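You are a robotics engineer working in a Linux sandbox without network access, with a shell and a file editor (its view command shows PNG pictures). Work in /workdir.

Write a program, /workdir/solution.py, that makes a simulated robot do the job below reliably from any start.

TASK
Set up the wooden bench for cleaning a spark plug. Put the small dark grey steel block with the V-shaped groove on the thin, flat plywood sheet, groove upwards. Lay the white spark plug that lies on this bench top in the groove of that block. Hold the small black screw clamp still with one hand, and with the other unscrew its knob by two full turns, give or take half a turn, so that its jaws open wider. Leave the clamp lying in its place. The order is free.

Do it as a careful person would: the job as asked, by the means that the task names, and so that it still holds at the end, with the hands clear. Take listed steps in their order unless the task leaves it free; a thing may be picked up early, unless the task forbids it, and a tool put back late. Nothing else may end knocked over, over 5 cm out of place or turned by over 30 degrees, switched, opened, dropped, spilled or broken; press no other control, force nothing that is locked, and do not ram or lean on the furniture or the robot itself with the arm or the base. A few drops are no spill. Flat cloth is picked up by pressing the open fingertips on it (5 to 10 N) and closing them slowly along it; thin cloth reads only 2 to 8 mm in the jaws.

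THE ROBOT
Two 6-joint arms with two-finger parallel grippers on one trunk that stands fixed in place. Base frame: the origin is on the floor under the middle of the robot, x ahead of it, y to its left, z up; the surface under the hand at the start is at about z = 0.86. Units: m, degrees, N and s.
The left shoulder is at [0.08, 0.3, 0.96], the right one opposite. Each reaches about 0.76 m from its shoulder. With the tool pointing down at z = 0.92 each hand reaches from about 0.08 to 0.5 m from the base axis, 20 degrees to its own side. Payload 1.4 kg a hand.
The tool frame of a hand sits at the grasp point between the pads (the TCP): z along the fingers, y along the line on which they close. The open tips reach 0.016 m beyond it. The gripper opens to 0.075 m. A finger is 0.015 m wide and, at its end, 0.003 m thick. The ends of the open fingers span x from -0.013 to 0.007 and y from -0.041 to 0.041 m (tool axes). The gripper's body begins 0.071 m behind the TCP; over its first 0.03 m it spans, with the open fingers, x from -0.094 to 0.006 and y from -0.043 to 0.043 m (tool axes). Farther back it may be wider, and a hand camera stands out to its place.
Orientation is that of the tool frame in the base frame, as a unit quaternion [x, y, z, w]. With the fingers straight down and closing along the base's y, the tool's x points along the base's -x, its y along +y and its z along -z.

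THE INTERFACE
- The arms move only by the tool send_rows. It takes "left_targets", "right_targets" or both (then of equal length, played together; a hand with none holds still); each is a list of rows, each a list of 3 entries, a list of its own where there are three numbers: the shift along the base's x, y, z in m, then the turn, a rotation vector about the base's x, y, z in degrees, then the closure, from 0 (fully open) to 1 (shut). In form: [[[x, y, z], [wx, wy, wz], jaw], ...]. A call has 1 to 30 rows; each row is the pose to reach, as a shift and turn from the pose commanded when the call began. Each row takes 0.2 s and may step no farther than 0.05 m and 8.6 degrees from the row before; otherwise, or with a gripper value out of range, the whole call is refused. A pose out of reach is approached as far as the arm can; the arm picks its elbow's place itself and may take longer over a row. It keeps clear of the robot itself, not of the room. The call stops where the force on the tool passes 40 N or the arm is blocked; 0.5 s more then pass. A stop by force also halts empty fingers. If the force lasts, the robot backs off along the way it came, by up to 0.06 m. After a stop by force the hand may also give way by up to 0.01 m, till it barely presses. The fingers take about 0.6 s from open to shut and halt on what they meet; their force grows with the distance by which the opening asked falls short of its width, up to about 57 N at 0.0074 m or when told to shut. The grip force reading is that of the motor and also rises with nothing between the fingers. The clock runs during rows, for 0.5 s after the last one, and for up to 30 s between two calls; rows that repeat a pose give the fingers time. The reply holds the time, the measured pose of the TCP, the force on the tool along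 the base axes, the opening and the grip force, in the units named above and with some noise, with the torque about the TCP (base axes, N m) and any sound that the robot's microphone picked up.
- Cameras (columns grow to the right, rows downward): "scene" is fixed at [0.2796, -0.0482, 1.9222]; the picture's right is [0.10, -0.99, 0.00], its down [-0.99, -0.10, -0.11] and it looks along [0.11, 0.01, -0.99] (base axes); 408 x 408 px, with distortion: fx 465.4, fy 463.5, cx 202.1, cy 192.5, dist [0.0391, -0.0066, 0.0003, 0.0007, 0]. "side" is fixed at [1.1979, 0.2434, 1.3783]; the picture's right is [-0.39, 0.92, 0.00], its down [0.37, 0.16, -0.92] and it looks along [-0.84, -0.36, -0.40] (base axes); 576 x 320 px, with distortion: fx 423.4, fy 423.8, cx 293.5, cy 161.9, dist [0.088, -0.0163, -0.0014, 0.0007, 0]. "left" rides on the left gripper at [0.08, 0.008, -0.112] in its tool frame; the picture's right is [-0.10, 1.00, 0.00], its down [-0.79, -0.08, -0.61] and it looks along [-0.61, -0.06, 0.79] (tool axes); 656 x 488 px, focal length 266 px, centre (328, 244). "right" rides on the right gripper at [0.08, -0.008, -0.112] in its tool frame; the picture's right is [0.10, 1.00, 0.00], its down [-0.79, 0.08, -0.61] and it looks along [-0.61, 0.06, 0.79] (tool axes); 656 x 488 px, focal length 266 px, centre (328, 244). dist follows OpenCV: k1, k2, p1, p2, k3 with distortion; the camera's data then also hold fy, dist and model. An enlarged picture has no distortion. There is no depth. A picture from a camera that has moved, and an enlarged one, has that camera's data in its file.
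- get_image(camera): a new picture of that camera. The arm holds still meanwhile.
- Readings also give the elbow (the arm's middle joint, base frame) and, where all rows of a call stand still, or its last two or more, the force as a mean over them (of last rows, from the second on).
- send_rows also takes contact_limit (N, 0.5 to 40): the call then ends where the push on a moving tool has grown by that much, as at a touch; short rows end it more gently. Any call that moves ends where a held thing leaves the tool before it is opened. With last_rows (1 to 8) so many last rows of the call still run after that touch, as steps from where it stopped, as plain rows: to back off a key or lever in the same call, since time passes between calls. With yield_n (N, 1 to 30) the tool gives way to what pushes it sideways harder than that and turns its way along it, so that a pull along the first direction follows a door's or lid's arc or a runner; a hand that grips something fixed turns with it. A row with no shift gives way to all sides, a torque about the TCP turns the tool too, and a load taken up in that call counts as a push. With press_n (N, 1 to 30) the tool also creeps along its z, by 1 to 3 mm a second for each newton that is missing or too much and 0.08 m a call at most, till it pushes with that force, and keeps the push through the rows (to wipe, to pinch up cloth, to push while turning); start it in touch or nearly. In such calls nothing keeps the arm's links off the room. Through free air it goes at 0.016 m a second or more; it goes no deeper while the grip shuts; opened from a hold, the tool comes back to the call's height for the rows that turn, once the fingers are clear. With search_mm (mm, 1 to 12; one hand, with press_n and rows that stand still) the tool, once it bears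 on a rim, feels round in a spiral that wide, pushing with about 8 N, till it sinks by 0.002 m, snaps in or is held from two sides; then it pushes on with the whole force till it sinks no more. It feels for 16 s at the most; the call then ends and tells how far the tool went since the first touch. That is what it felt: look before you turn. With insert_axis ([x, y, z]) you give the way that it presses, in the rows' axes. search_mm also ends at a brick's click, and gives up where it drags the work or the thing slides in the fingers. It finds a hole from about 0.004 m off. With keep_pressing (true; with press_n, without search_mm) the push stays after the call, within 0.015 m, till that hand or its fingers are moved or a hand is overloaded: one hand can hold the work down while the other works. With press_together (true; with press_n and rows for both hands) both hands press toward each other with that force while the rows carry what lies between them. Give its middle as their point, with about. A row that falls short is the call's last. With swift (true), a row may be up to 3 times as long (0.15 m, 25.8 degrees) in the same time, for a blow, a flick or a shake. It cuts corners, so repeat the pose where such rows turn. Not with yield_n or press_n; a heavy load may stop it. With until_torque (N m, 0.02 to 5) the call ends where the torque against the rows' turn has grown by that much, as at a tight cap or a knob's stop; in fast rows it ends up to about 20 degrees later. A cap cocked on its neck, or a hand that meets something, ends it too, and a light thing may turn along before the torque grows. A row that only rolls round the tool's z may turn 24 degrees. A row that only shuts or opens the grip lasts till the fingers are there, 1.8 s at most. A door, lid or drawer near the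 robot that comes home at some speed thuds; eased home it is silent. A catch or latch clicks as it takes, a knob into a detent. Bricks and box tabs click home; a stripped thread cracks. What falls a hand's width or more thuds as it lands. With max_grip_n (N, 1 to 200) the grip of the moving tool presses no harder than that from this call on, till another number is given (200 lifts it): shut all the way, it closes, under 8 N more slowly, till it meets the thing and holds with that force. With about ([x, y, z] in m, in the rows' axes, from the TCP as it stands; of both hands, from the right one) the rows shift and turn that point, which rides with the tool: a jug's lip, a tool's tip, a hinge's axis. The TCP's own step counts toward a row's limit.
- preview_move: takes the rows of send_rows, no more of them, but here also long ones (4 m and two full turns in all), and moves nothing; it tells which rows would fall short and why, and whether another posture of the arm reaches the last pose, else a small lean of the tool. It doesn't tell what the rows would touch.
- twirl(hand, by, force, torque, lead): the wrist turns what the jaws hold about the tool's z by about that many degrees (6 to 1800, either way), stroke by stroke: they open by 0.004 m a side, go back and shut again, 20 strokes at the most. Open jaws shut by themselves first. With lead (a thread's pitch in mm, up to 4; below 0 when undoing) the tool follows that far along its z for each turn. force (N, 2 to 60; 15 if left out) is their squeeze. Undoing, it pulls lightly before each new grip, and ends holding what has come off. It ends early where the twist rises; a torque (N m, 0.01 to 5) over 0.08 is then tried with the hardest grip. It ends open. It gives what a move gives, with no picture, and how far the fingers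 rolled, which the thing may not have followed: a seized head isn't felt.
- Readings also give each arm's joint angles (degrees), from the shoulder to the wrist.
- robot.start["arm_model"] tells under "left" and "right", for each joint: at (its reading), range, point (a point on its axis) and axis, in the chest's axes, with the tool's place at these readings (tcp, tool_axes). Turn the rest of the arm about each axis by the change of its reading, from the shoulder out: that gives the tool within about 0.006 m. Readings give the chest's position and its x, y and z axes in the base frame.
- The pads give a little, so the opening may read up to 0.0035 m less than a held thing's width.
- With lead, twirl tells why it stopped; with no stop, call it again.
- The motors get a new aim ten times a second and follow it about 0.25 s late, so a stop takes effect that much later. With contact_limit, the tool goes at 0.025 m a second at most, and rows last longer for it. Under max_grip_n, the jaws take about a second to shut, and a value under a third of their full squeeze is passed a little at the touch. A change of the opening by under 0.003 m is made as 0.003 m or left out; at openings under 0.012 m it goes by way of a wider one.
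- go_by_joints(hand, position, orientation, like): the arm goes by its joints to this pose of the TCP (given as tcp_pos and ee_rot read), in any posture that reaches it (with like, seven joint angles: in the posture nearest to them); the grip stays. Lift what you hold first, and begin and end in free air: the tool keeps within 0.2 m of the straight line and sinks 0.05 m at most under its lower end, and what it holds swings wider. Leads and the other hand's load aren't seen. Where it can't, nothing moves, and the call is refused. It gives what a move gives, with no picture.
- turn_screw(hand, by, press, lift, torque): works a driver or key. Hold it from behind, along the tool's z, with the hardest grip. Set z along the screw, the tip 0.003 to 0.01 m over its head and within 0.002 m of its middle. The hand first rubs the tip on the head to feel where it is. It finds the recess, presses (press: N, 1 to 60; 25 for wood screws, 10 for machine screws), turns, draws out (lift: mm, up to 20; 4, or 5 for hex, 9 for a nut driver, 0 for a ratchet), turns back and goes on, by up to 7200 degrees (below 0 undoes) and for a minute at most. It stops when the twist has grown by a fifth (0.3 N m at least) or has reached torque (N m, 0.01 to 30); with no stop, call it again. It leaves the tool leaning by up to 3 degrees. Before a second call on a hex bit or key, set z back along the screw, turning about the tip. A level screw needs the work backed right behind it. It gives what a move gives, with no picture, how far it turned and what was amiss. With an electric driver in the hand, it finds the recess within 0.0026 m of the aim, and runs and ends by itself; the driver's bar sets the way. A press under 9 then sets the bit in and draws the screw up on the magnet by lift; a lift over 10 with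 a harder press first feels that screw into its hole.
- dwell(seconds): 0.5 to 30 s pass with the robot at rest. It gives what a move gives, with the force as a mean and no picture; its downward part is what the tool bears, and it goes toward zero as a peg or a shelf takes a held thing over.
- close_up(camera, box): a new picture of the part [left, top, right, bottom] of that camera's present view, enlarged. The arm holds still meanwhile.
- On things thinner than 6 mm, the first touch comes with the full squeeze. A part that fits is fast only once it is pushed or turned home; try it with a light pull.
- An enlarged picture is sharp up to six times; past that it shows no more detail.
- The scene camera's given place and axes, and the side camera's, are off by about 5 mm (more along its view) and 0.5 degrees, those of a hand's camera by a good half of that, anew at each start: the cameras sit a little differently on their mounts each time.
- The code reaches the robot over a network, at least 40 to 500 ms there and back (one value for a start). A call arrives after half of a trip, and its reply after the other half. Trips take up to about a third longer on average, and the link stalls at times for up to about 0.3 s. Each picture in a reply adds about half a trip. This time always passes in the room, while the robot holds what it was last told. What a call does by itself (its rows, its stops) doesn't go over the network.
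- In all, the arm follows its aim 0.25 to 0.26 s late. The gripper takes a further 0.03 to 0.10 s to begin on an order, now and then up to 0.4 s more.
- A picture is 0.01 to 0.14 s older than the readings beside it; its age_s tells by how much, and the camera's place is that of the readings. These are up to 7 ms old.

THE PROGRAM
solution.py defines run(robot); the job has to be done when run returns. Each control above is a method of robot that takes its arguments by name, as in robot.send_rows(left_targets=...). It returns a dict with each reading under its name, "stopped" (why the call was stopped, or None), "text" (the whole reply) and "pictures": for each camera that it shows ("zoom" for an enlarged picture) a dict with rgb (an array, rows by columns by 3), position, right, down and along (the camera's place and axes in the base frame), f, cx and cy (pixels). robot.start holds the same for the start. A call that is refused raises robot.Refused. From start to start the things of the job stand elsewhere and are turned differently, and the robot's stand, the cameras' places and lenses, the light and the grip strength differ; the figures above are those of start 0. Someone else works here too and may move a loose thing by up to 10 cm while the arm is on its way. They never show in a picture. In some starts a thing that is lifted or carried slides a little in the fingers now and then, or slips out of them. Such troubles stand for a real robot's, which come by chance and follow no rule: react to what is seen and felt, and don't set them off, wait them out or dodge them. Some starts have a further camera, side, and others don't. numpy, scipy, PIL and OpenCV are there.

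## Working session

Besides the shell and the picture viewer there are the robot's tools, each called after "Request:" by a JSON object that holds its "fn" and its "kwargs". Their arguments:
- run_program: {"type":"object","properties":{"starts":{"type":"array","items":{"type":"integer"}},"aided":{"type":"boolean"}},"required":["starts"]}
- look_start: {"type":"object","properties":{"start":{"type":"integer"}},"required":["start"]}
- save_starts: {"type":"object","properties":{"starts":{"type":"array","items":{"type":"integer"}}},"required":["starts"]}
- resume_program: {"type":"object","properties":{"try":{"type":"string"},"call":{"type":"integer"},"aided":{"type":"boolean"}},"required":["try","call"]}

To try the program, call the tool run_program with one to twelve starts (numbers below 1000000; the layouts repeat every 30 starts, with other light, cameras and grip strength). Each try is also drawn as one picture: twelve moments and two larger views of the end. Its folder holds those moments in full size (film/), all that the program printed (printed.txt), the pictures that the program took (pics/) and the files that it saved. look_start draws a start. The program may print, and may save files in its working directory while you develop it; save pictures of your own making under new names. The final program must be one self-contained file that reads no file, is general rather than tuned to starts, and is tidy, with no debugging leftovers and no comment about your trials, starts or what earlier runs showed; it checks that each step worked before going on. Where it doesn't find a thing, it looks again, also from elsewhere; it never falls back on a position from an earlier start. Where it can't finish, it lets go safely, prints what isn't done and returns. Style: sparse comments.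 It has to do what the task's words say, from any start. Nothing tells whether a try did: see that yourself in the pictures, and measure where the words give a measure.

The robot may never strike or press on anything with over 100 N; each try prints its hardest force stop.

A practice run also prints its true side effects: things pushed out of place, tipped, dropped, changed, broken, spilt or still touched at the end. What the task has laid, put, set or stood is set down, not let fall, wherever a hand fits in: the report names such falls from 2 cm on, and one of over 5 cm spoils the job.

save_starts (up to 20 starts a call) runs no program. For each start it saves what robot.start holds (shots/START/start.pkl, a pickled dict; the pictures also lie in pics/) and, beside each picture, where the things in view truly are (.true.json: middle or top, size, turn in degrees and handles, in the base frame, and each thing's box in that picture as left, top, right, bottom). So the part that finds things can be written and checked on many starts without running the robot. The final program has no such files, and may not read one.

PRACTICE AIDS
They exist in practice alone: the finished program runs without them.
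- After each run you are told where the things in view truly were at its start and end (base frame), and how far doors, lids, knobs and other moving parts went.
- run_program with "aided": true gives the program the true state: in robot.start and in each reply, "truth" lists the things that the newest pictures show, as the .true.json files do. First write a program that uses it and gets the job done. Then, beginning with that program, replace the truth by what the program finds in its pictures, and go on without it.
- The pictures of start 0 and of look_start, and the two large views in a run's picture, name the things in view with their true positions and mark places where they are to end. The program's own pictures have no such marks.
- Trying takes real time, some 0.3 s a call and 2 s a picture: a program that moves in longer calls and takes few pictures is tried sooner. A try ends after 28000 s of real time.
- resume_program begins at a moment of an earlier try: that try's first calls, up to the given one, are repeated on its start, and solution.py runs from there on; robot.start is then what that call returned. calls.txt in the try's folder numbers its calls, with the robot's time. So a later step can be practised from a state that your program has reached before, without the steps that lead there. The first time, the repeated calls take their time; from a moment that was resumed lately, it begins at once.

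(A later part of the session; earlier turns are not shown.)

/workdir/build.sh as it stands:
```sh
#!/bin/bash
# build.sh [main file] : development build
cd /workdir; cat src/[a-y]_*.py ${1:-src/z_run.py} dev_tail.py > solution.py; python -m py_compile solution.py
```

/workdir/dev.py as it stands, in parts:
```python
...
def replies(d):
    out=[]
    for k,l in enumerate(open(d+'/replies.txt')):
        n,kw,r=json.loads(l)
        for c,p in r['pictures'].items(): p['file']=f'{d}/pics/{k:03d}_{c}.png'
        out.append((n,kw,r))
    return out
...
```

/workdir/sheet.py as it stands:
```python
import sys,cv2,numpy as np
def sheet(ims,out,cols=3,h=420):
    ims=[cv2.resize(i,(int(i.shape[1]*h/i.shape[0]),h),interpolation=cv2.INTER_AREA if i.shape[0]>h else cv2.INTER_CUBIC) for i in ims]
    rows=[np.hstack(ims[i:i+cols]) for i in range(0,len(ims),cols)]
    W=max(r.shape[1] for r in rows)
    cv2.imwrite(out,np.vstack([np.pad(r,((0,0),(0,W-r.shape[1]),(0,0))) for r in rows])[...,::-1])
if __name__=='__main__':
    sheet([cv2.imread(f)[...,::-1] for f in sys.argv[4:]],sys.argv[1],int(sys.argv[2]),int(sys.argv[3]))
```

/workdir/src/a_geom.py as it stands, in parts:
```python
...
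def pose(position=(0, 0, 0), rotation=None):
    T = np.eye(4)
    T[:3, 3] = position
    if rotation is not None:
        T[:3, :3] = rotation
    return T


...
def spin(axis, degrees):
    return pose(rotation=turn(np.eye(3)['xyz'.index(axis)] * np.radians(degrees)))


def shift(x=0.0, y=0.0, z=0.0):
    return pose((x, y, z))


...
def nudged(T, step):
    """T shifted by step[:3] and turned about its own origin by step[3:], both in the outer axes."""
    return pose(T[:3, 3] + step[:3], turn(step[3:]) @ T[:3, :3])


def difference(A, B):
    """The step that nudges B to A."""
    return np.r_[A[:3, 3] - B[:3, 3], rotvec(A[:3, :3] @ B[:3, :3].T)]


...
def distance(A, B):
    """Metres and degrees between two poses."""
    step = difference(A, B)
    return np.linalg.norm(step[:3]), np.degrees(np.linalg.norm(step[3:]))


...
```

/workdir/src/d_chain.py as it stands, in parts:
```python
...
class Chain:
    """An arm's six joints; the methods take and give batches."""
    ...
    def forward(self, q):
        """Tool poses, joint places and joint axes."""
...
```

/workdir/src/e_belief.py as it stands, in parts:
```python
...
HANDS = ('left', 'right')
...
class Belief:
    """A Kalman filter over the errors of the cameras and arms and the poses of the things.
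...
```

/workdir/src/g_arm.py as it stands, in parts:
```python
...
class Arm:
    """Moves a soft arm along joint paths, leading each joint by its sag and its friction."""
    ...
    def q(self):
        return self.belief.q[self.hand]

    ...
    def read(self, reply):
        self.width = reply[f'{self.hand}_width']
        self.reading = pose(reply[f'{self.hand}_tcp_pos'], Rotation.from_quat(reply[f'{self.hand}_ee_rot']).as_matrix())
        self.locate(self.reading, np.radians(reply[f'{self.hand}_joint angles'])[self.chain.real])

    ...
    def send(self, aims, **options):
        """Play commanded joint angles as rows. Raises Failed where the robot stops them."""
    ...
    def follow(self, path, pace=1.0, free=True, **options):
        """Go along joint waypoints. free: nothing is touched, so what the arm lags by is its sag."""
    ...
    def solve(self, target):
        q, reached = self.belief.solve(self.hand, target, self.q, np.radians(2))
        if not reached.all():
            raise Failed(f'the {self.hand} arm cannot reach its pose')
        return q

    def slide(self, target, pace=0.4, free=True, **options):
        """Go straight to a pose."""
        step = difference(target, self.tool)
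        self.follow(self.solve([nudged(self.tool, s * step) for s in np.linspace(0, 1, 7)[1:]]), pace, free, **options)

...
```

View /workdir/v/a.png

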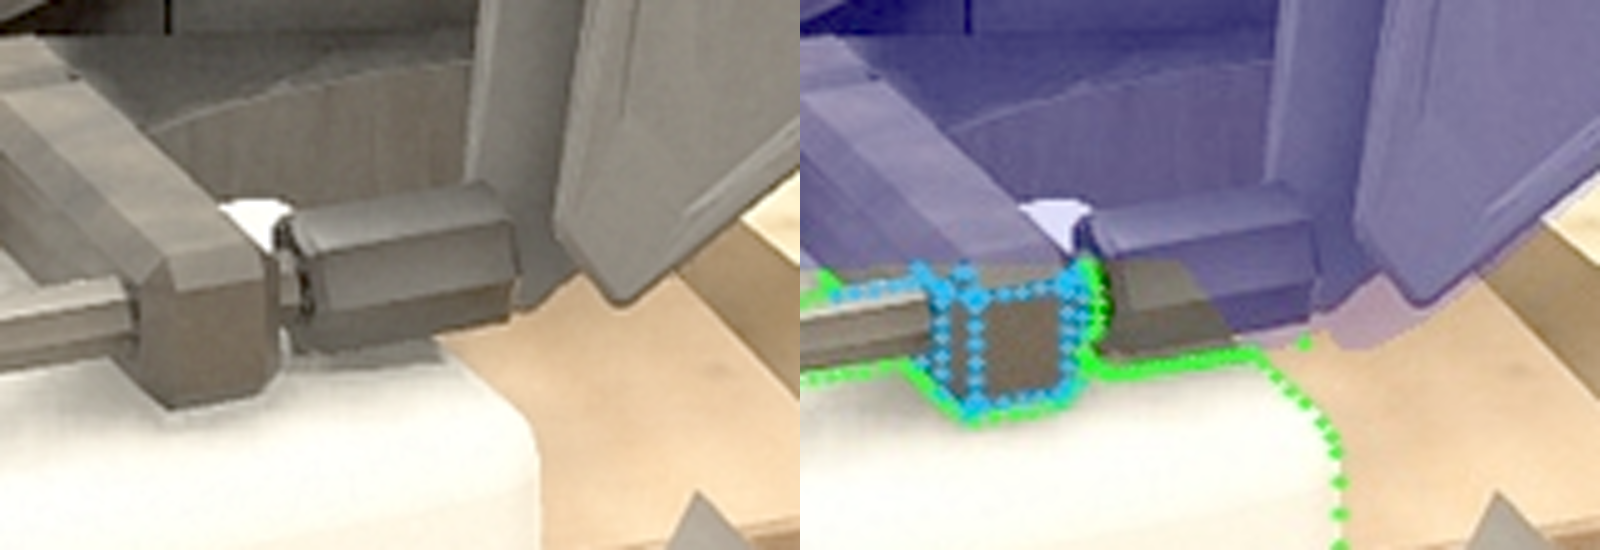

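```bash
cd /workdir && cat t9.py; python t9.py runs/012_start2 44 74 | cut -c1-200
```

```text
exec(open('dev.py').read())
np.set_printoptions(precision=2)
d=sys.argv[1];R=replies(d);st=R[0][2];C={h:Chain(st,h) for h in HANDS};aim={h:C[h].zero.copy() for h in HANDS};q=dict(aim)
for k,(n,kw,r) in enumerate(R):
    if n!='send_rows':continue
    h='left' if 'left_targets' in kw else 'right';row=kw[h+'_targets'][-1]
    a=C[h].solve(nudged(C[h].pose(aim[h]),np.r_[row[0],np.radians(row[1])]),np.radians(r[h+'_joint angles'])[C[h].real],-.1)[0][0]
    for g in HANDS:
        qq=C[g].solve(pose(r[g+'_tcp_pos'],Rotation.from_quat(r[g+'_ee_rot']).as_matrix()),np.radians(r[g+'_joint angles'])[C[g].real],-.1)[0][0]
        if g==h and int(sys.argv[2])<=k<=int(sys.argv[3]): print(k,h[0],len(kw[h+'_targets']),f"t{r['t']:.1f}",'daim',np.degrees(a-aim[h]),'dq',np.degrees(qq-q[h]),'lag',np.degrees(a-qq))
        q[g]=qq
    aim[h]=a
46 l 10 t87.6 daim [  5.48   7.61  -8.71   6.33  15.28 -15.11] dq [  5.29   6.11  -8.15   5.84  14.93 -15.06] lag [ 0.06  0.56 -0.34  0.08  0.38 -0.28]
47 l 3 t89.0 daim [-0.04  0.4   0.07 -0.52  0.08  0.25] dq [-0.02  0.18  0.06 -0.68  0.07 -0.  ] lag [ 0.04  0.78 -0.32  0.24  0.39 -0.02]
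48 l 3 t90.4 daim [ 0.04  0.21 -0.09  0.99  0.01  0.27] dq [ 0.04  0.51 -0.35  1.17  0.33  0.25] lag [ 0.05  0.48 -0.06  0.05  0.08 -0.01]
49 l 3 t91.8 daim [-0.13 -1.4   0.91 -1.2  -0.81 -0.62] dq [-0.07 -0.08  0.22 -0.63 -0.38 -0.51] lag [-0.02 -0.84  0.63 -0.52 -0.35 -0.12]
50 l 3 t93.3 daim [ 0.15 -0.21  0.09  0.14  0.33  0.75] dq [ 0.07 -0.11  0.38 -0.49 -0.09  0.29] lag [ 0.06 -0.94  0.33  0.11  0.06  0.34]
51 l 2 t95.9 daim [-0. -0.  0. -0. -0. -0.] dq [ 0.17 -0.19  0.36  0.04  0.12  0.2 ] lag [-0.1  -0.75 -0.03  0.07 -0.06  0.14]
52 l 2 t97.3 daim [-0. -0.  0. -0. -0. -0.] dq [-0.04  0.04 -0.13  0.1   0.02  0.08] lag [-0.06 -0.79  0.11 -0.03 -0.09  0.06]
54 l 3 t99.4 daim [-0.38  0.04 -0.8   0.78  0.03 -0.56] dq [-0.24 -0.05 -0.06  0.46 -0.08 -0.29] lag [-0.2  -0.69 -0.62  0.29  0.02 -0.21]
55 l 3 t100.8 daim [ 0.38  0.46 -0.36 -0.9   0.3  -0.1 ] dq [ 0.23  0.02 -0.64 -0.39  0.16 -0.12] lag [-0.05 -0.25 -0.34 -0.22  0.16 -0.19]
56 l 3 t102.3 daim [-0.46  0.37  0.89  0.45 -0.51  0.07] dq [-0.27  0.01  0.22  0.09 -0.24 -0.1 ] lag [-0.23  0.1   0.33  0.15 -0.11 -0.02]
57 l 3 t103.7 daim [0.46 0.3  0.07 0.01 0.64 0.5 ] dq [ 0.19  0.    0.13 -0.28  0.11  0.33] lag [0.04 0.4  0.27 0.43 0.42 0.15]
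58 l 3 t105.1 daim [-0.36  0.1  -0.31  0.51  0.03 -0.66] dq [-0.13  0.02 -0.04  0.42  0.37 -0.3 ] lag [-0.19  0.48  0.    0.52  0.08 -0.22]
59 l 2 t107.7 daim [-0. -0.  0. -0. -0.  0.] dq [ 0.04  0.01  0.09  0.36  0.09 -0.18] lag [-0.23  0.46 -0.08  0.17 -0.01 -0.03]
60 l 2 t109.2 daim [ 0. -0.  0.  0. -0.  0.] dq [-0.07  0.01 -0.05  0.07 -0.17  0.05] lag [-0.16  0.45 -0.03  0.1   0.16 -0.08]
61 l 3 t110.6 daim [ 0.35  0.04 -0.27 -0.74 -0.84  0.52] dq [ 0.22  0.09 -0.14 -0.54 -0.13  0.39] lag [-0.03  0.39 -0.16 -0.1  -0.54  0.04]
62 l 3 t112.0 daim [-0.47 -0.37  0.4  -0.03 -0.12 -0.63] dq [-0.21 -0.13  0.04  0.2  -0.11 -0.08] lag [-0.28  0.15  0.19 -0.33 -0.55 -0.5 ]
63 l 2 t114.7 daim [ 0. -0.  0.  0.  0.  0.] dq [-0.06  0.05  0.06  0.05 -0.52 -0.21] lag [-0.22  0.1   0.13 -0.38 -0.03 -0.29]
64 l 2 t116.3 daim [ 0. -0.  0.  0.  0.  0.] dq [-0.01 -0.01  0.02 -0.01 -0.01 -0.01] lag [-0.21  0.11  0.11 -0.36 -0.03 -0.29]
65 l 3 t117.7 daim [ 0.43  0.11 -0.13 -0.22  0.49  0.34] dq [ 0.23  0.04  0.01 -0.22  0.35  0.21] lag [-0.01  0.18 -0.03 -0.37  0.11 -0.16]
66 l 3 t119.2 daim [-0.38 -0.12 -0.29 -0.05  0.16 -0.49] dq [-0.23  0.02 -0.12 -0.42  0.01 -0.64] lag [-0.16  0.03 -0.2   0.01  0.27  0.  ]
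67 l 3 t120.6 daim [ 0.46 -0.24  0.32  0.97  0.16  0.93] dq [ 0.25 -0.06  0.09  0.82  0.04  0.54] lag [ 0.05 -0.15  0.04  0.15  0.39  0.4 ]
68 l 3 t122.1 daim [-0.43  0.07 -0.12 -1.05  0.12  0.01] dq [-0.23 -0.   -0.   -0.41  0.18  0.4 ] lag [-0.16 -0.08 -0.08 -0.48  0.33  0.01]
69 l 3 t123.5 daim [ 0.48  0.08 -0.1  -0.04 -0.31 -0.83] dq [ 0.16 -0.02  0.03 -0.45  0.   -0.75] lag [ 0.15  0.03 -0.21 -0.07  0.02 -0.07]
70 l 2 t126.0 daim [ 0. -0.  0.  0.  0.  0.] dq [ 0.11  0.04 -0.16  0.13 -0.06  0.02] lag [ 0.05 -0.01 -0.05 -0.2   0.08 -0.08]
71 l 2 t127.4 daim [ 0. -0.  0.  0.  0.  0.] dq [ 0.01 -0.03  0.03 -0.01 -0.09  0.05] lag [ 0.04  0.01 -0.08 -0.19  0.17 -0.14]
72 l 3 t128.8 daim [-0.37  0.13  0.31  1.01  0.18  0.8 ] dq [-0.15  0.03  0.05  0.25  0.05  0.27] lag [-0.19  0.12  0.18  0.57  0.3   0.4 ]
73 l 2 t131.2 daim [ 0. -0.  0.  0.  0.  0.] dq [ 0.02  0.1  -0.06  0.86  0.37  0.68] lag [-0.21  0.02  0.24 -0.29 -0.06 -0.28]
74 l 2 t132.7 daim [ 0. -0.  0.  0. -0.  0.] dq [-0.05 -0.07  0.16 -0.34 -0.1  -0.13] lag [-0.16  0.09  0.08  0.05  0.04 -0.16]
```

```bash
cd /workdir && cat > t10.py <<'E'
exec(open('dev.py').read())
np.set_printoptions(precision=2)
d=sys.argv[1];R=replies(d);st=R[0][2];C={h:Chain(st,h) for h in HANDS};aim={h:C[h].zero.copy() for h in HANDS};q=dict(aim);since={h:0 for h in HANDS}
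for k,(n,kw,r) in enumerate(R):
    if n!='send_rows':continue
    h='left' if 'left_targets' in kw else 'right';row=kw[h+'_targets'][-1]
    a=C[h].solve(nudged(C[h].pose(aim[h]),np.r_[row[0],np.radians(row[1])]),np.radians(r[h+'_joint angles'])[C[h].real],-.1)[0][0]
    moved=np.abs(a-aim[h]).max();aim[h]=a
    for g in HANDS:
        q[g]=C[g].solve(pose(r[g+'_tcp_pos'],Rotation.from_quat(r[g+'_ee_rot']).as_matrix()),np.radians(r[g+'_joint angles'])[C[g].real],-.1)[0][0]
        since[g]=0 if g==h and moved>1e-3 else since[g]+1
        if since[g] in (0,1,3,8) and (k<46 or k>125 or g=='right'): print(k,g[0],since[g],f"t{r['t']:.0f}",'lag',np.degrees(aim[g]-q[g]),'tool',difference(C[g].pose(aim[g]),C[g].pose(q[g]))[:3]*1000)
E
python t10.py runs/012_start2 | head -48
```

```text
2 l 0 t6 lag [-0.22 -0.1   0.18 -0.21 -0.05  0.01] tool [-0.81  0.8  -0.22]
2 r 1 t6 lag [ 0.04 -0.06  0.01  0.   -0.02 -0.01] tool [0.  0.3 0.3]
4 l 1 t11 lag [-0.21 -0.12  0.21 -0.21 -0.04  0.02] tool [-0.81  0.7  -0.22]
4 r 0 t11 lag [-0.4   0.17 -0.75  0.4  -0.51 -0.28] tool [-0.39 -1.12  2.33]
22 l 0 t33 lag [ 0.25  0.5   0.05 -0.92  0.15 -0.23] tool [ 2.48 -3.05 -2.6 ]
22 r 1 t33 lag [-0.23  0.14 -0.62  0.37 -0.32 -0.19] tool [-0.19 -0.62  1.93]
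24 l 0 t41 lag [-0.06 -0.62  0.27  0.41  0.09  0.27] tool [-2.39 -2.69  1.96]
25 l 1 t47 lag [-0.03 -0.56  0.16  0.45  0.1   0.3 ] tool [-2.09 -2.59  2.06]
25 r 0 t47 lag [ 0.18  0.03  0.7  -0.97  0.11 -0.08] tool [ 0.76  2.22 -2.52]
27 r 0 t54 lag [-0.17  0.45  0.5   0.02 -0.25 -0.3 ] tool [-1.1  -1.52 -7.56]
29 l 3 t58 lag [ 0.05 -0.48  0.08  0.47  0.1   0.23] tool [-1.59 -2.59  2.06]
29 r 0 t58 lag [ 0.25  0.89 -0.66 -0.56  0.18  0.1 ] tool [ 1.02  2.61 -2.84]
31 r 0 t62 lag [ 0.22  0.75 -0.56  0.16  0.23 -0.03] tool [ 0.67  2.27 -4.74]
33 r 1 t64 lag [ 0.22  0.44 -0.18  0.87  0.28 -0.65] tool [-0.13  1.77 -6.24]
35 l 0 t71 lag [ 0.24  0.44  0.6  -0.58  0.25  0.31] tool [-0.85 -1.38 -6.27]
37 l 0 t75 lag [-0.25  0.66  0.7  -0.79 -0.26 -0.17] tool [ 0.23  1.84 -8.57]
37 r 3 t75 lag [ 0.2   0.41 -0.12  0.84  0.26 -0.65] tool [-0.23  1.57 -6.24]
39 l 0 t78 lag [-0.13  0.75 -0.6  -0.59 -0.01 -0.6 ] tool [ 4.01 -0.62 -0.71]
40 l 0 t79 lag [ 0.1   0.52 -0.48  0.    0.22 -0.47] tool [ 1.44 -0.89 -1.17]
41 l 0 t81 lag [-0.14 -0.53 -0.05  0.26  0.02  0.04] tool [0.15 1.44 4.39]
42 l 0 t82 lag [ 0.15 -0.83 -0.18 -0.35  0.45 -0.05] tool [ 1.12 -0.92 10.13]
43 l 0 t84 lag [-0.12 -0.94  0.23 -0.41  0.03 -0.23] tool [0.59 1.27 8.1 ]
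43 r 8 t84 lag [ 0.19  0.39 -0.07  0.82  0.25 -0.65] tool [-0.33  1.47 -6.24]
126 l 0 t216 lag [ 0.   -0.53  0.07 -0.2   0.25  0.04] tool [0.2  0.49 5.02]
127 l 0 t217 lag [-0.19 -0.72  0.41 -0.41  0.5  -0.27] tool [0.29 3.45 5.33]
128 l 0 t219 lag [-0.01 -0.28 -0.27  0.08  0.27 -0.09] tool [0.73 0.34 4.4 ]
129 l 0 t220 lag [-0.19 -0.17 -0.27 -0.49 -0.23 -0.07] tool [ 2.66 -0.34  4.29]
130 l 0 t222 lag [ 0.02 -0.01 -0.18 -0.38 -0.26  0.2 ] tool [ 1.28 -1.99  1.82]
131 l 1 t224 lag [-0.09 -0.01  0.04 -0.18 -0.23  0.02] tool [ 0.58 -0.09  0.03]
133 l 0 t227 lag [-0.24  0.01  0.43  0.09  0.08 -0.19] tool [-0.65  3.55 -2.97]
134 l 1 t229 lag [-0.24 -0.05  0.21 -0.28  0.09 -0.26] tool [ 0.85  2.56 -0.07]
136 l 0 t233 lag [ 0.16 -0.91  0.39  0.75  0.35  0.35] tool [-3.46  1.7   3.82]
141 l 1 t236 lag [ 0.16 -0.9   0.3   0.83  0.36  0.35] tool [-3.36  1.61  4.12]
142 r 0 t239 lag [-0.2  -0.94  0.44 -0.15 -0.11  0.24] tool [-0.39 -2.06  7.  ]
143 l 0 t245 lag [-0.36 -0.79 -0.18 -0.07 -0.36 -0.14] tool [-1.22  0.11  4.99]
143 r 1 t245 lag [-0.17 -0.91  0.42 -0.15 -0.08  0.24] tool [-0.39 -1.76  6.9 ]
144 l 1 t252 lag [-0.37 -0.68 -0.25  0.05 -0.41 -0.14] tool [-1.22  0.01  4.69]
144 r 0 t252 lag [-0.22 -0.65 -0.74  0.52  0.27  0.33] tool [-0.87 -2.35  8.83]
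145 r 0 t255 lag [-0.19 -0.67 -0.34  0.24  0.22  0.22] tool [-1.97  0.12  4.98]
```

```bash
cd /workdir && cat > exp_settle.py <<'E'
def run(robot):
    belief = Belief({hand: Chain(robot.start, hand) for hand in HANDS})
    arms = {hand: Arm(robot, belief, hand) for hand in HANDS}
    for arm, other in itertools.permutations(arms.values()):
        arm.other = other; arm.read(robot.start)
    arm = arms['left']; rng = np.random.default_rng(1)
    arm.follow([arm.solve(shift(z=0.1) @ arm.tool)[0]])
    F = np.radians([0.12, 0.7, 0.33, 0.25, 0.2, 0.15])
    def corr(target, mode):
        if mode == 'A':
            arm.follow(arm.solve(target), 0.4); return
        T, points, axes = arm.chain.forward(arm.q)
        J = np.concatenate([np.cross(axes[0], T[0, :3, 3] - points[0]), 0.03 * axes[0]], 1).T
        e = difference(target, arm.tool) * [1, 1, 1, .03, .03, .03]
        w = np.array([1, 1 if mode[0] == 'B' else 0.1, 1, 1, 1, 1])
        dq = w * np.linalg.solve((J * w).T @ (J * w) + 1e-4 * np.eye(6), (J * w).T @ e)
        lag = arm.aim - arm.q
        s = np.sign(dq); share = float(mode[1]) / 10
        take = s * np.maximum(0, F * share - s * lag) * np.minimum(1, np.abs(dq) / np.radians(0.15))
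        aim = arm.aim + dq + take
        arm.send(np.array([aim] * int(mode[2])))
    for name, base in (('pick', shift(.5, .15, .98) @ spin('z', -15) @ spin('y', 155)), ('knob', shift(.5, .15, 1.0) @ spin('y', 120))):
        arm.follow(arm.solve(base))
        res = {}
        for k in range(8):
            off = rng.normal(0, .012, 3) + [0, 0, .025]; target = nudged(base, np.r_[rng.normal(0, .01, 3), rng.normal(0, .1, 3)])
            for mode in ('A', 'B73', 'C03', 'C73', 'C76', 'B76'):
                arm.slide(shift(*off) @ target); arm.slide(target)
                m = [distance(target, arm.tool)[0]]
                for _ in range(3):
                    corr(target, mode); m.append(distance(target, arm.tool)[0])
                res.setdefault(mode, []).append(m + [distance(target, arm.tool)[1] / 1000])
        for mode, m in res.items():
            m = np.array(m) * 1000; print(name, mode, m.mean(0).round(1), m.max(0).round(1))
E
./build.sh exp_settle.py
```

```text
(no output)
```

Request:
{"fn": "run_program", "kwargs": {"starts": [2]}}

```text
start 2: the program ran to its end; ended at 178 s after 92 calls; force stops 0; side effects: none; picture: runs/013_start2/film.png
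truly, at the start (base frame, m): vee block middle [0.526, 0.05, 0.873], turned -38.0 degrees; plywood backing board middle [0.571, -0.149, 0.863], turned -94.0 degrees; spark plug middle [0.607, 0.274, 0.869], turned -156.0 degrees; small screw clamp middle [0.649, 0.045, 0.944], turned 180.0 degrees; small screw clamp knob middle [0.578, 0.072, 0.944], turned to 0.0 degrees (shut -2880.0, open 3360.0); drivers drawer middle [0.635, -0.46, 0.728], slid to 0.0 (shut 0.0, open 0.35); small screw clamp screw middle [0.635, 0.072, 0.944], slid to -0.0 (shut -0.024, open 0.028); salt block middle [0.65, 0.059, 0.897], turned -90.0 degrees; left batten screw middle [0.765, 0.24, 0.904], slid to 0.0 (shut 0.0, open 0.02); bits drawer middle [0.635, 0.05, 0.728], slid to 0.0 (shut 0.0, open 0.35); trimmer spares drawer middle [0.635, 0.56, 0.728], slid to 0.0 (shut 0.0, open 0.35); steel parts dish middle [0.765, 0.42, 0.876], turned -90.0 degrees; middle batten screw middle [0.765, 0.17, 0.904], slid to 0.0 (shut 0.0, open 0.02); pack H release button middle [0.782, -0.187, 0.881], slid to -0.0 (shut 0.0, open 0.003); spliced cable piece middle [0.8, -0.38, 0.864], turned -87.0 degrees; right batten screw middle [0.765, 0.1, 0.884], slid to 0.02 (shut 0.0, open 0.02)
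truly, at the end (base frame, m): vee block middle [0.526, 0.05, 0.873], turned -38.0 degrees; plywood backing board middle [0.571, -0.149, 0.863], turned -94.0 degrees; spark plug middle [0.607, 0.274, 0.869], turned -156.0 degrees; small screw clamp middle [0.649, 0.045, 0.944], turned 180.0 degrees; small screw clamp knob middle [0.578, 0.072, 0.944], turned to 0.0 degrees (shut -2880.0, open 3360.0); small screw clamp screw middle [0.635, 0.072, 0.944], slid to -0.0 (shut -0.024, open 0.028); salt block middle [0.65, 0.059, 0.897], turned -90.0 degrees; middle batten screw middle [0.765, 0.17, 0.904], slid to 0.0 (shut 0.0, open 0.02); left batten screw middle [0.765, 0.24, 0.904], slid to 0.0 (shut 0.0, open 0.02); right batten screw middle [0.765, 0.1, 0.884], slid to 0.02 (shut 0.0, open 0.02); driver drill chuck middle [0.765, 0.015, 1.036], turned to 0.0 degrees (shut 0.0, open 360.0); bits drawer middle [0.635, 0.05, 0.728], slid to 0.0 (shut 0.0, open 0.35); drivers drawer middle [0.635, -0.46, 0.728], slid to 0.0 (shut 0.0, open 0.35); steel parts dish middle [0.765, 0.42, 0.876], turned -90.0 degrees; pack H release button middle [0.782, -0.187, 0.881], slid to -0.0 (shut 0.0, open 0.003); pack G release button middle [0.843, -0.014, 0.881], slid to -0.0 (shut 0.0, open 0.003)
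truly, parts that move: small screw clamp knob turns from -2880 (shut) to 3360 (open) degrees: 0 at the start, 0 to 0 on the way, 0 at the end; drivers drawer slides from 0 (shut) to 350 (open) mm: 0 at the start, 0 to 0 on the way, 0 at the end; small screw clamp screw slides from -24 (shut) to 28 (open) mm: -0 at the start, -0 to -0 on the way, -0 at the end; left batten screw slides from 0 (shut) to 20 (open) mm: 0 at the start, 0 to 0 on the way, 0 at the end; bits drawer slides from 0 (shut) to 350 (open) mm: 0 at the start, 0 to 0 on the way, 0 at the end; trimmer spares drawer slides from 0 (shut) to 350 (open) mm: 0 at the start, 0 to 0 on the way, 0 at the end; middle batten screw slides from 0 (shut) to 20 (open) mm: 0 at the start, 0 to 0 on the way, 0 at the end; pack H release button slides from 0 (shut) to 3 (open) mm: -0 at the start, -0 to -0 on the way, -0 at the end
<run_path>.Failed: the left arm cannot reach its pose
```

```bash
cd /workdir && sed -i "s/shift(.5, .15, .98) @ spin('z', -15) @ spin('y', 155)/shift(.5, .3, .94) @ spin('z', -5) @ spin('y', 148)/; s/shift(.5, .15, 1.0) @ spin('y', 120)/shift(.48, .2, .98) @ spin('y', 120)/; s/rng.normal(0, .1, 3)/rng.normal(0, .05, 3)/" exp_settle.py && ./build.sh exp_settle.py
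```

```text
(no output)
```

Request:
{"fn": "run_program", "kwargs": {"starts": [0]}}

```text
start 0: the program ran to its end; ended at 896 s after 483 calls; force stops 0; side effects: none; picture: runs/014_start0/film.png
truly, at the start (base frame, m): vee block middle [0.495, -0.011, 0.873], turned 97.0 degrees; plywood backing board middle [0.484, -0.235, 0.863], turned -144.0 degrees; spark plug middle [0.424, 0.152, 0.869], turned -128.0 degrees; small screw clamp middle [0.549, 0.045, 0.944], turned 180.0 degrees; small screw clamp knob middle [0.478, 0.072, 0.944], turned to 0.0 degrees (shut -2880.0, open 3360.0); drivers drawer middle [0.535, -0.46, 0.728], slid to 0.0 (shut 0.0, open 0.35); small screw clamp screw middle [0.535, 0.072, 0.944], slid to -0.0 (shut -0.024, open 0.028); left batten screw middle [0.665, 0.24, 0.904], slid to 0.0 (shut 0.0, open 0.02); salt block middle [0.55, 0.059, 0.897], turned -90.0 degrees; steel parts dish middle [0.665, 0.42, 0.876], turned -90.0 degrees; middle batten screw middle [0.665, 0.17, 0.904], slid to 0.0 (shut 0.0, open 0.02); spliced cable piece middle [0.7, -0.38, 0.864], turned -87.0 degrees; bits drawer middle [0.535, 0.05, 0.728], slid to 0.0 (shut 0.0, open 0.35); trimmer spares drawer middle [0.535, 0.56, 0.728], slid to 0.0 (shut 0.0, open 0.35); right batten screw middle [0.665, 0.1, 0.884], slid to 0.02 (shut 0.0, open 0.02); heat gun trigger middle [0.7, -0.19, 0.992], slid to -0.0 (shut 0.0, open 0.007)
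truly, at the end (base frame, m): vee block middle [0.495, -0.011, 0.873], turned 97.0 degrees; plywood backing board middle [0.484, -0.235, 0.863], turned -144.0 degrees; spark plug middle [0.424, 0.152, 0.869], turned -128.0 degrees; small screw clamp middle [0.549, 0.045, 0.944], turned 180.0 degrees; small screw clamp knob middle [0.478, 0.072, 0.944], turned to 0.0 degrees (shut -2880.0, open 3360.0); small screw clamp screw middle [0.535, 0.072, 0.944], slid to -0.0 (shut -0.024, open 0.028); salt block middle [0.55, 0.059, 0.897], turned -90.0 degrees; middle batten screw middle [0.665, 0.17, 0.904], slid to 0.0 (shut 0.0, open 0.02); left batten screw middle [0.665, 0.24, 0.904], slid to 0.0 (shut 0.0, open 0.02); right batten screw middle [0.665, 0.1, 0.884], slid to 0.02 (shut 0.0, open 0.02); drivers drawer middle [0.535, -0.46, 0.728], slid to 0.0 (shut 0.0, open 0.35); driver drill chuck middle [0.665, 0.015, 1.036], turned to 0.0 degrees (shut 0.0, open 360.0); bits drawer middle [0.535, 0.05, 0.728], slid to 0.0 (shut 0.0, open 0.35); spliced cable piece middle [0.7, -0.38, 0.864], turned -87.0 degrees; steel parts dish middle [0.665, 0.42, 0.876], turned -90.0 degrees; pack F release button middle [0.786, 0.256, 0.889], slid to -0.0 (shut 0.0, open 0.003)
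truly, parts that move: small screw clamp knob turns from -2880 (shut) to 3360 (open) degrees: 0 at the start, 0 to 0 on the way, 0 at the end; drivers drawer slides from 0 (shut) to 350 (open) mm: 0 at the start, 0 to 0 on the way, 0 at the end; small screw clamp screw slides from -24 (shut) to 28 (open) mm: -0 at the start, -0 to -0 on the way, -0 at the end; left batten screw slides from 0 (shut) to 20 (open) mm: 0 at the start, 0 to 0 on the way, 0 at the end; middle batten screw slides from 0 (shut) to 20 (open) mm: 0 at the start, 0 to 0 on the way, 0 at the end; bits drawer slides from 0 (shut) to 350 (open) mm: 0 at the start, 0 to 0 on the way, 0 at the end; trimmer spares drawer slides from 0 (shut) to 350 (open) mm: 0 at the start, 0 to 0 on the way, 0 at the end; right batten screw slides from 0 (shut) to 20 (open) mm: 20 at the start, 20 to 20 on the way, 20 at the end
pick A [1.7 1.1 1.8 1.5 0.2] [3.7 1.8 3.4 3.1 0.3]
pick B73 [2.5 1.2 1.  1.  0.2] [3.9 3.1 2.5 2.  0.4]
pick C03 [2.2 1.  1.4 1.5 0.2] [3.8 2.3 3.  3.2 0.5]
pick C73 [2.6 1.1 1.2 1.2 0.3] [5.  2.  2.2 2.  0.6]
pick C76 [2.6 1.3 1.4 0.8 0.3] [3.8 2.8 3.5 1.3 0.5]
pick B76 [2.9 1.5 1.4 1.2 0.2] [5.3 2.8 2.5 3.6 0.4]
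knob A [2.1 1.4 1.7 1.4 0.3] [4.9 3.2 4.6 4.4 0.5]
knob B73 [2.8 1.3 1.4 1.  0.2] [5.1 2.2 2.4 1.8 0.2]
knob C03 [2.4 1.4 1.3 0.9 0.4] [3.8 4.6 2.6 2.  0.8]
knob C73 [2.  1.3 1.2 0.9 0.3] [3.9 2.2 2.6 2.5 0.5]
knob C76 [2.7 1.5 1.1 1.1 0.4] [4.2 3.7 2.4 2.8 0.8]
knob B76 [2.1 0.7 1.1 1.2 0.3] [3.6 1.4 2.  2.1 0.5]
```

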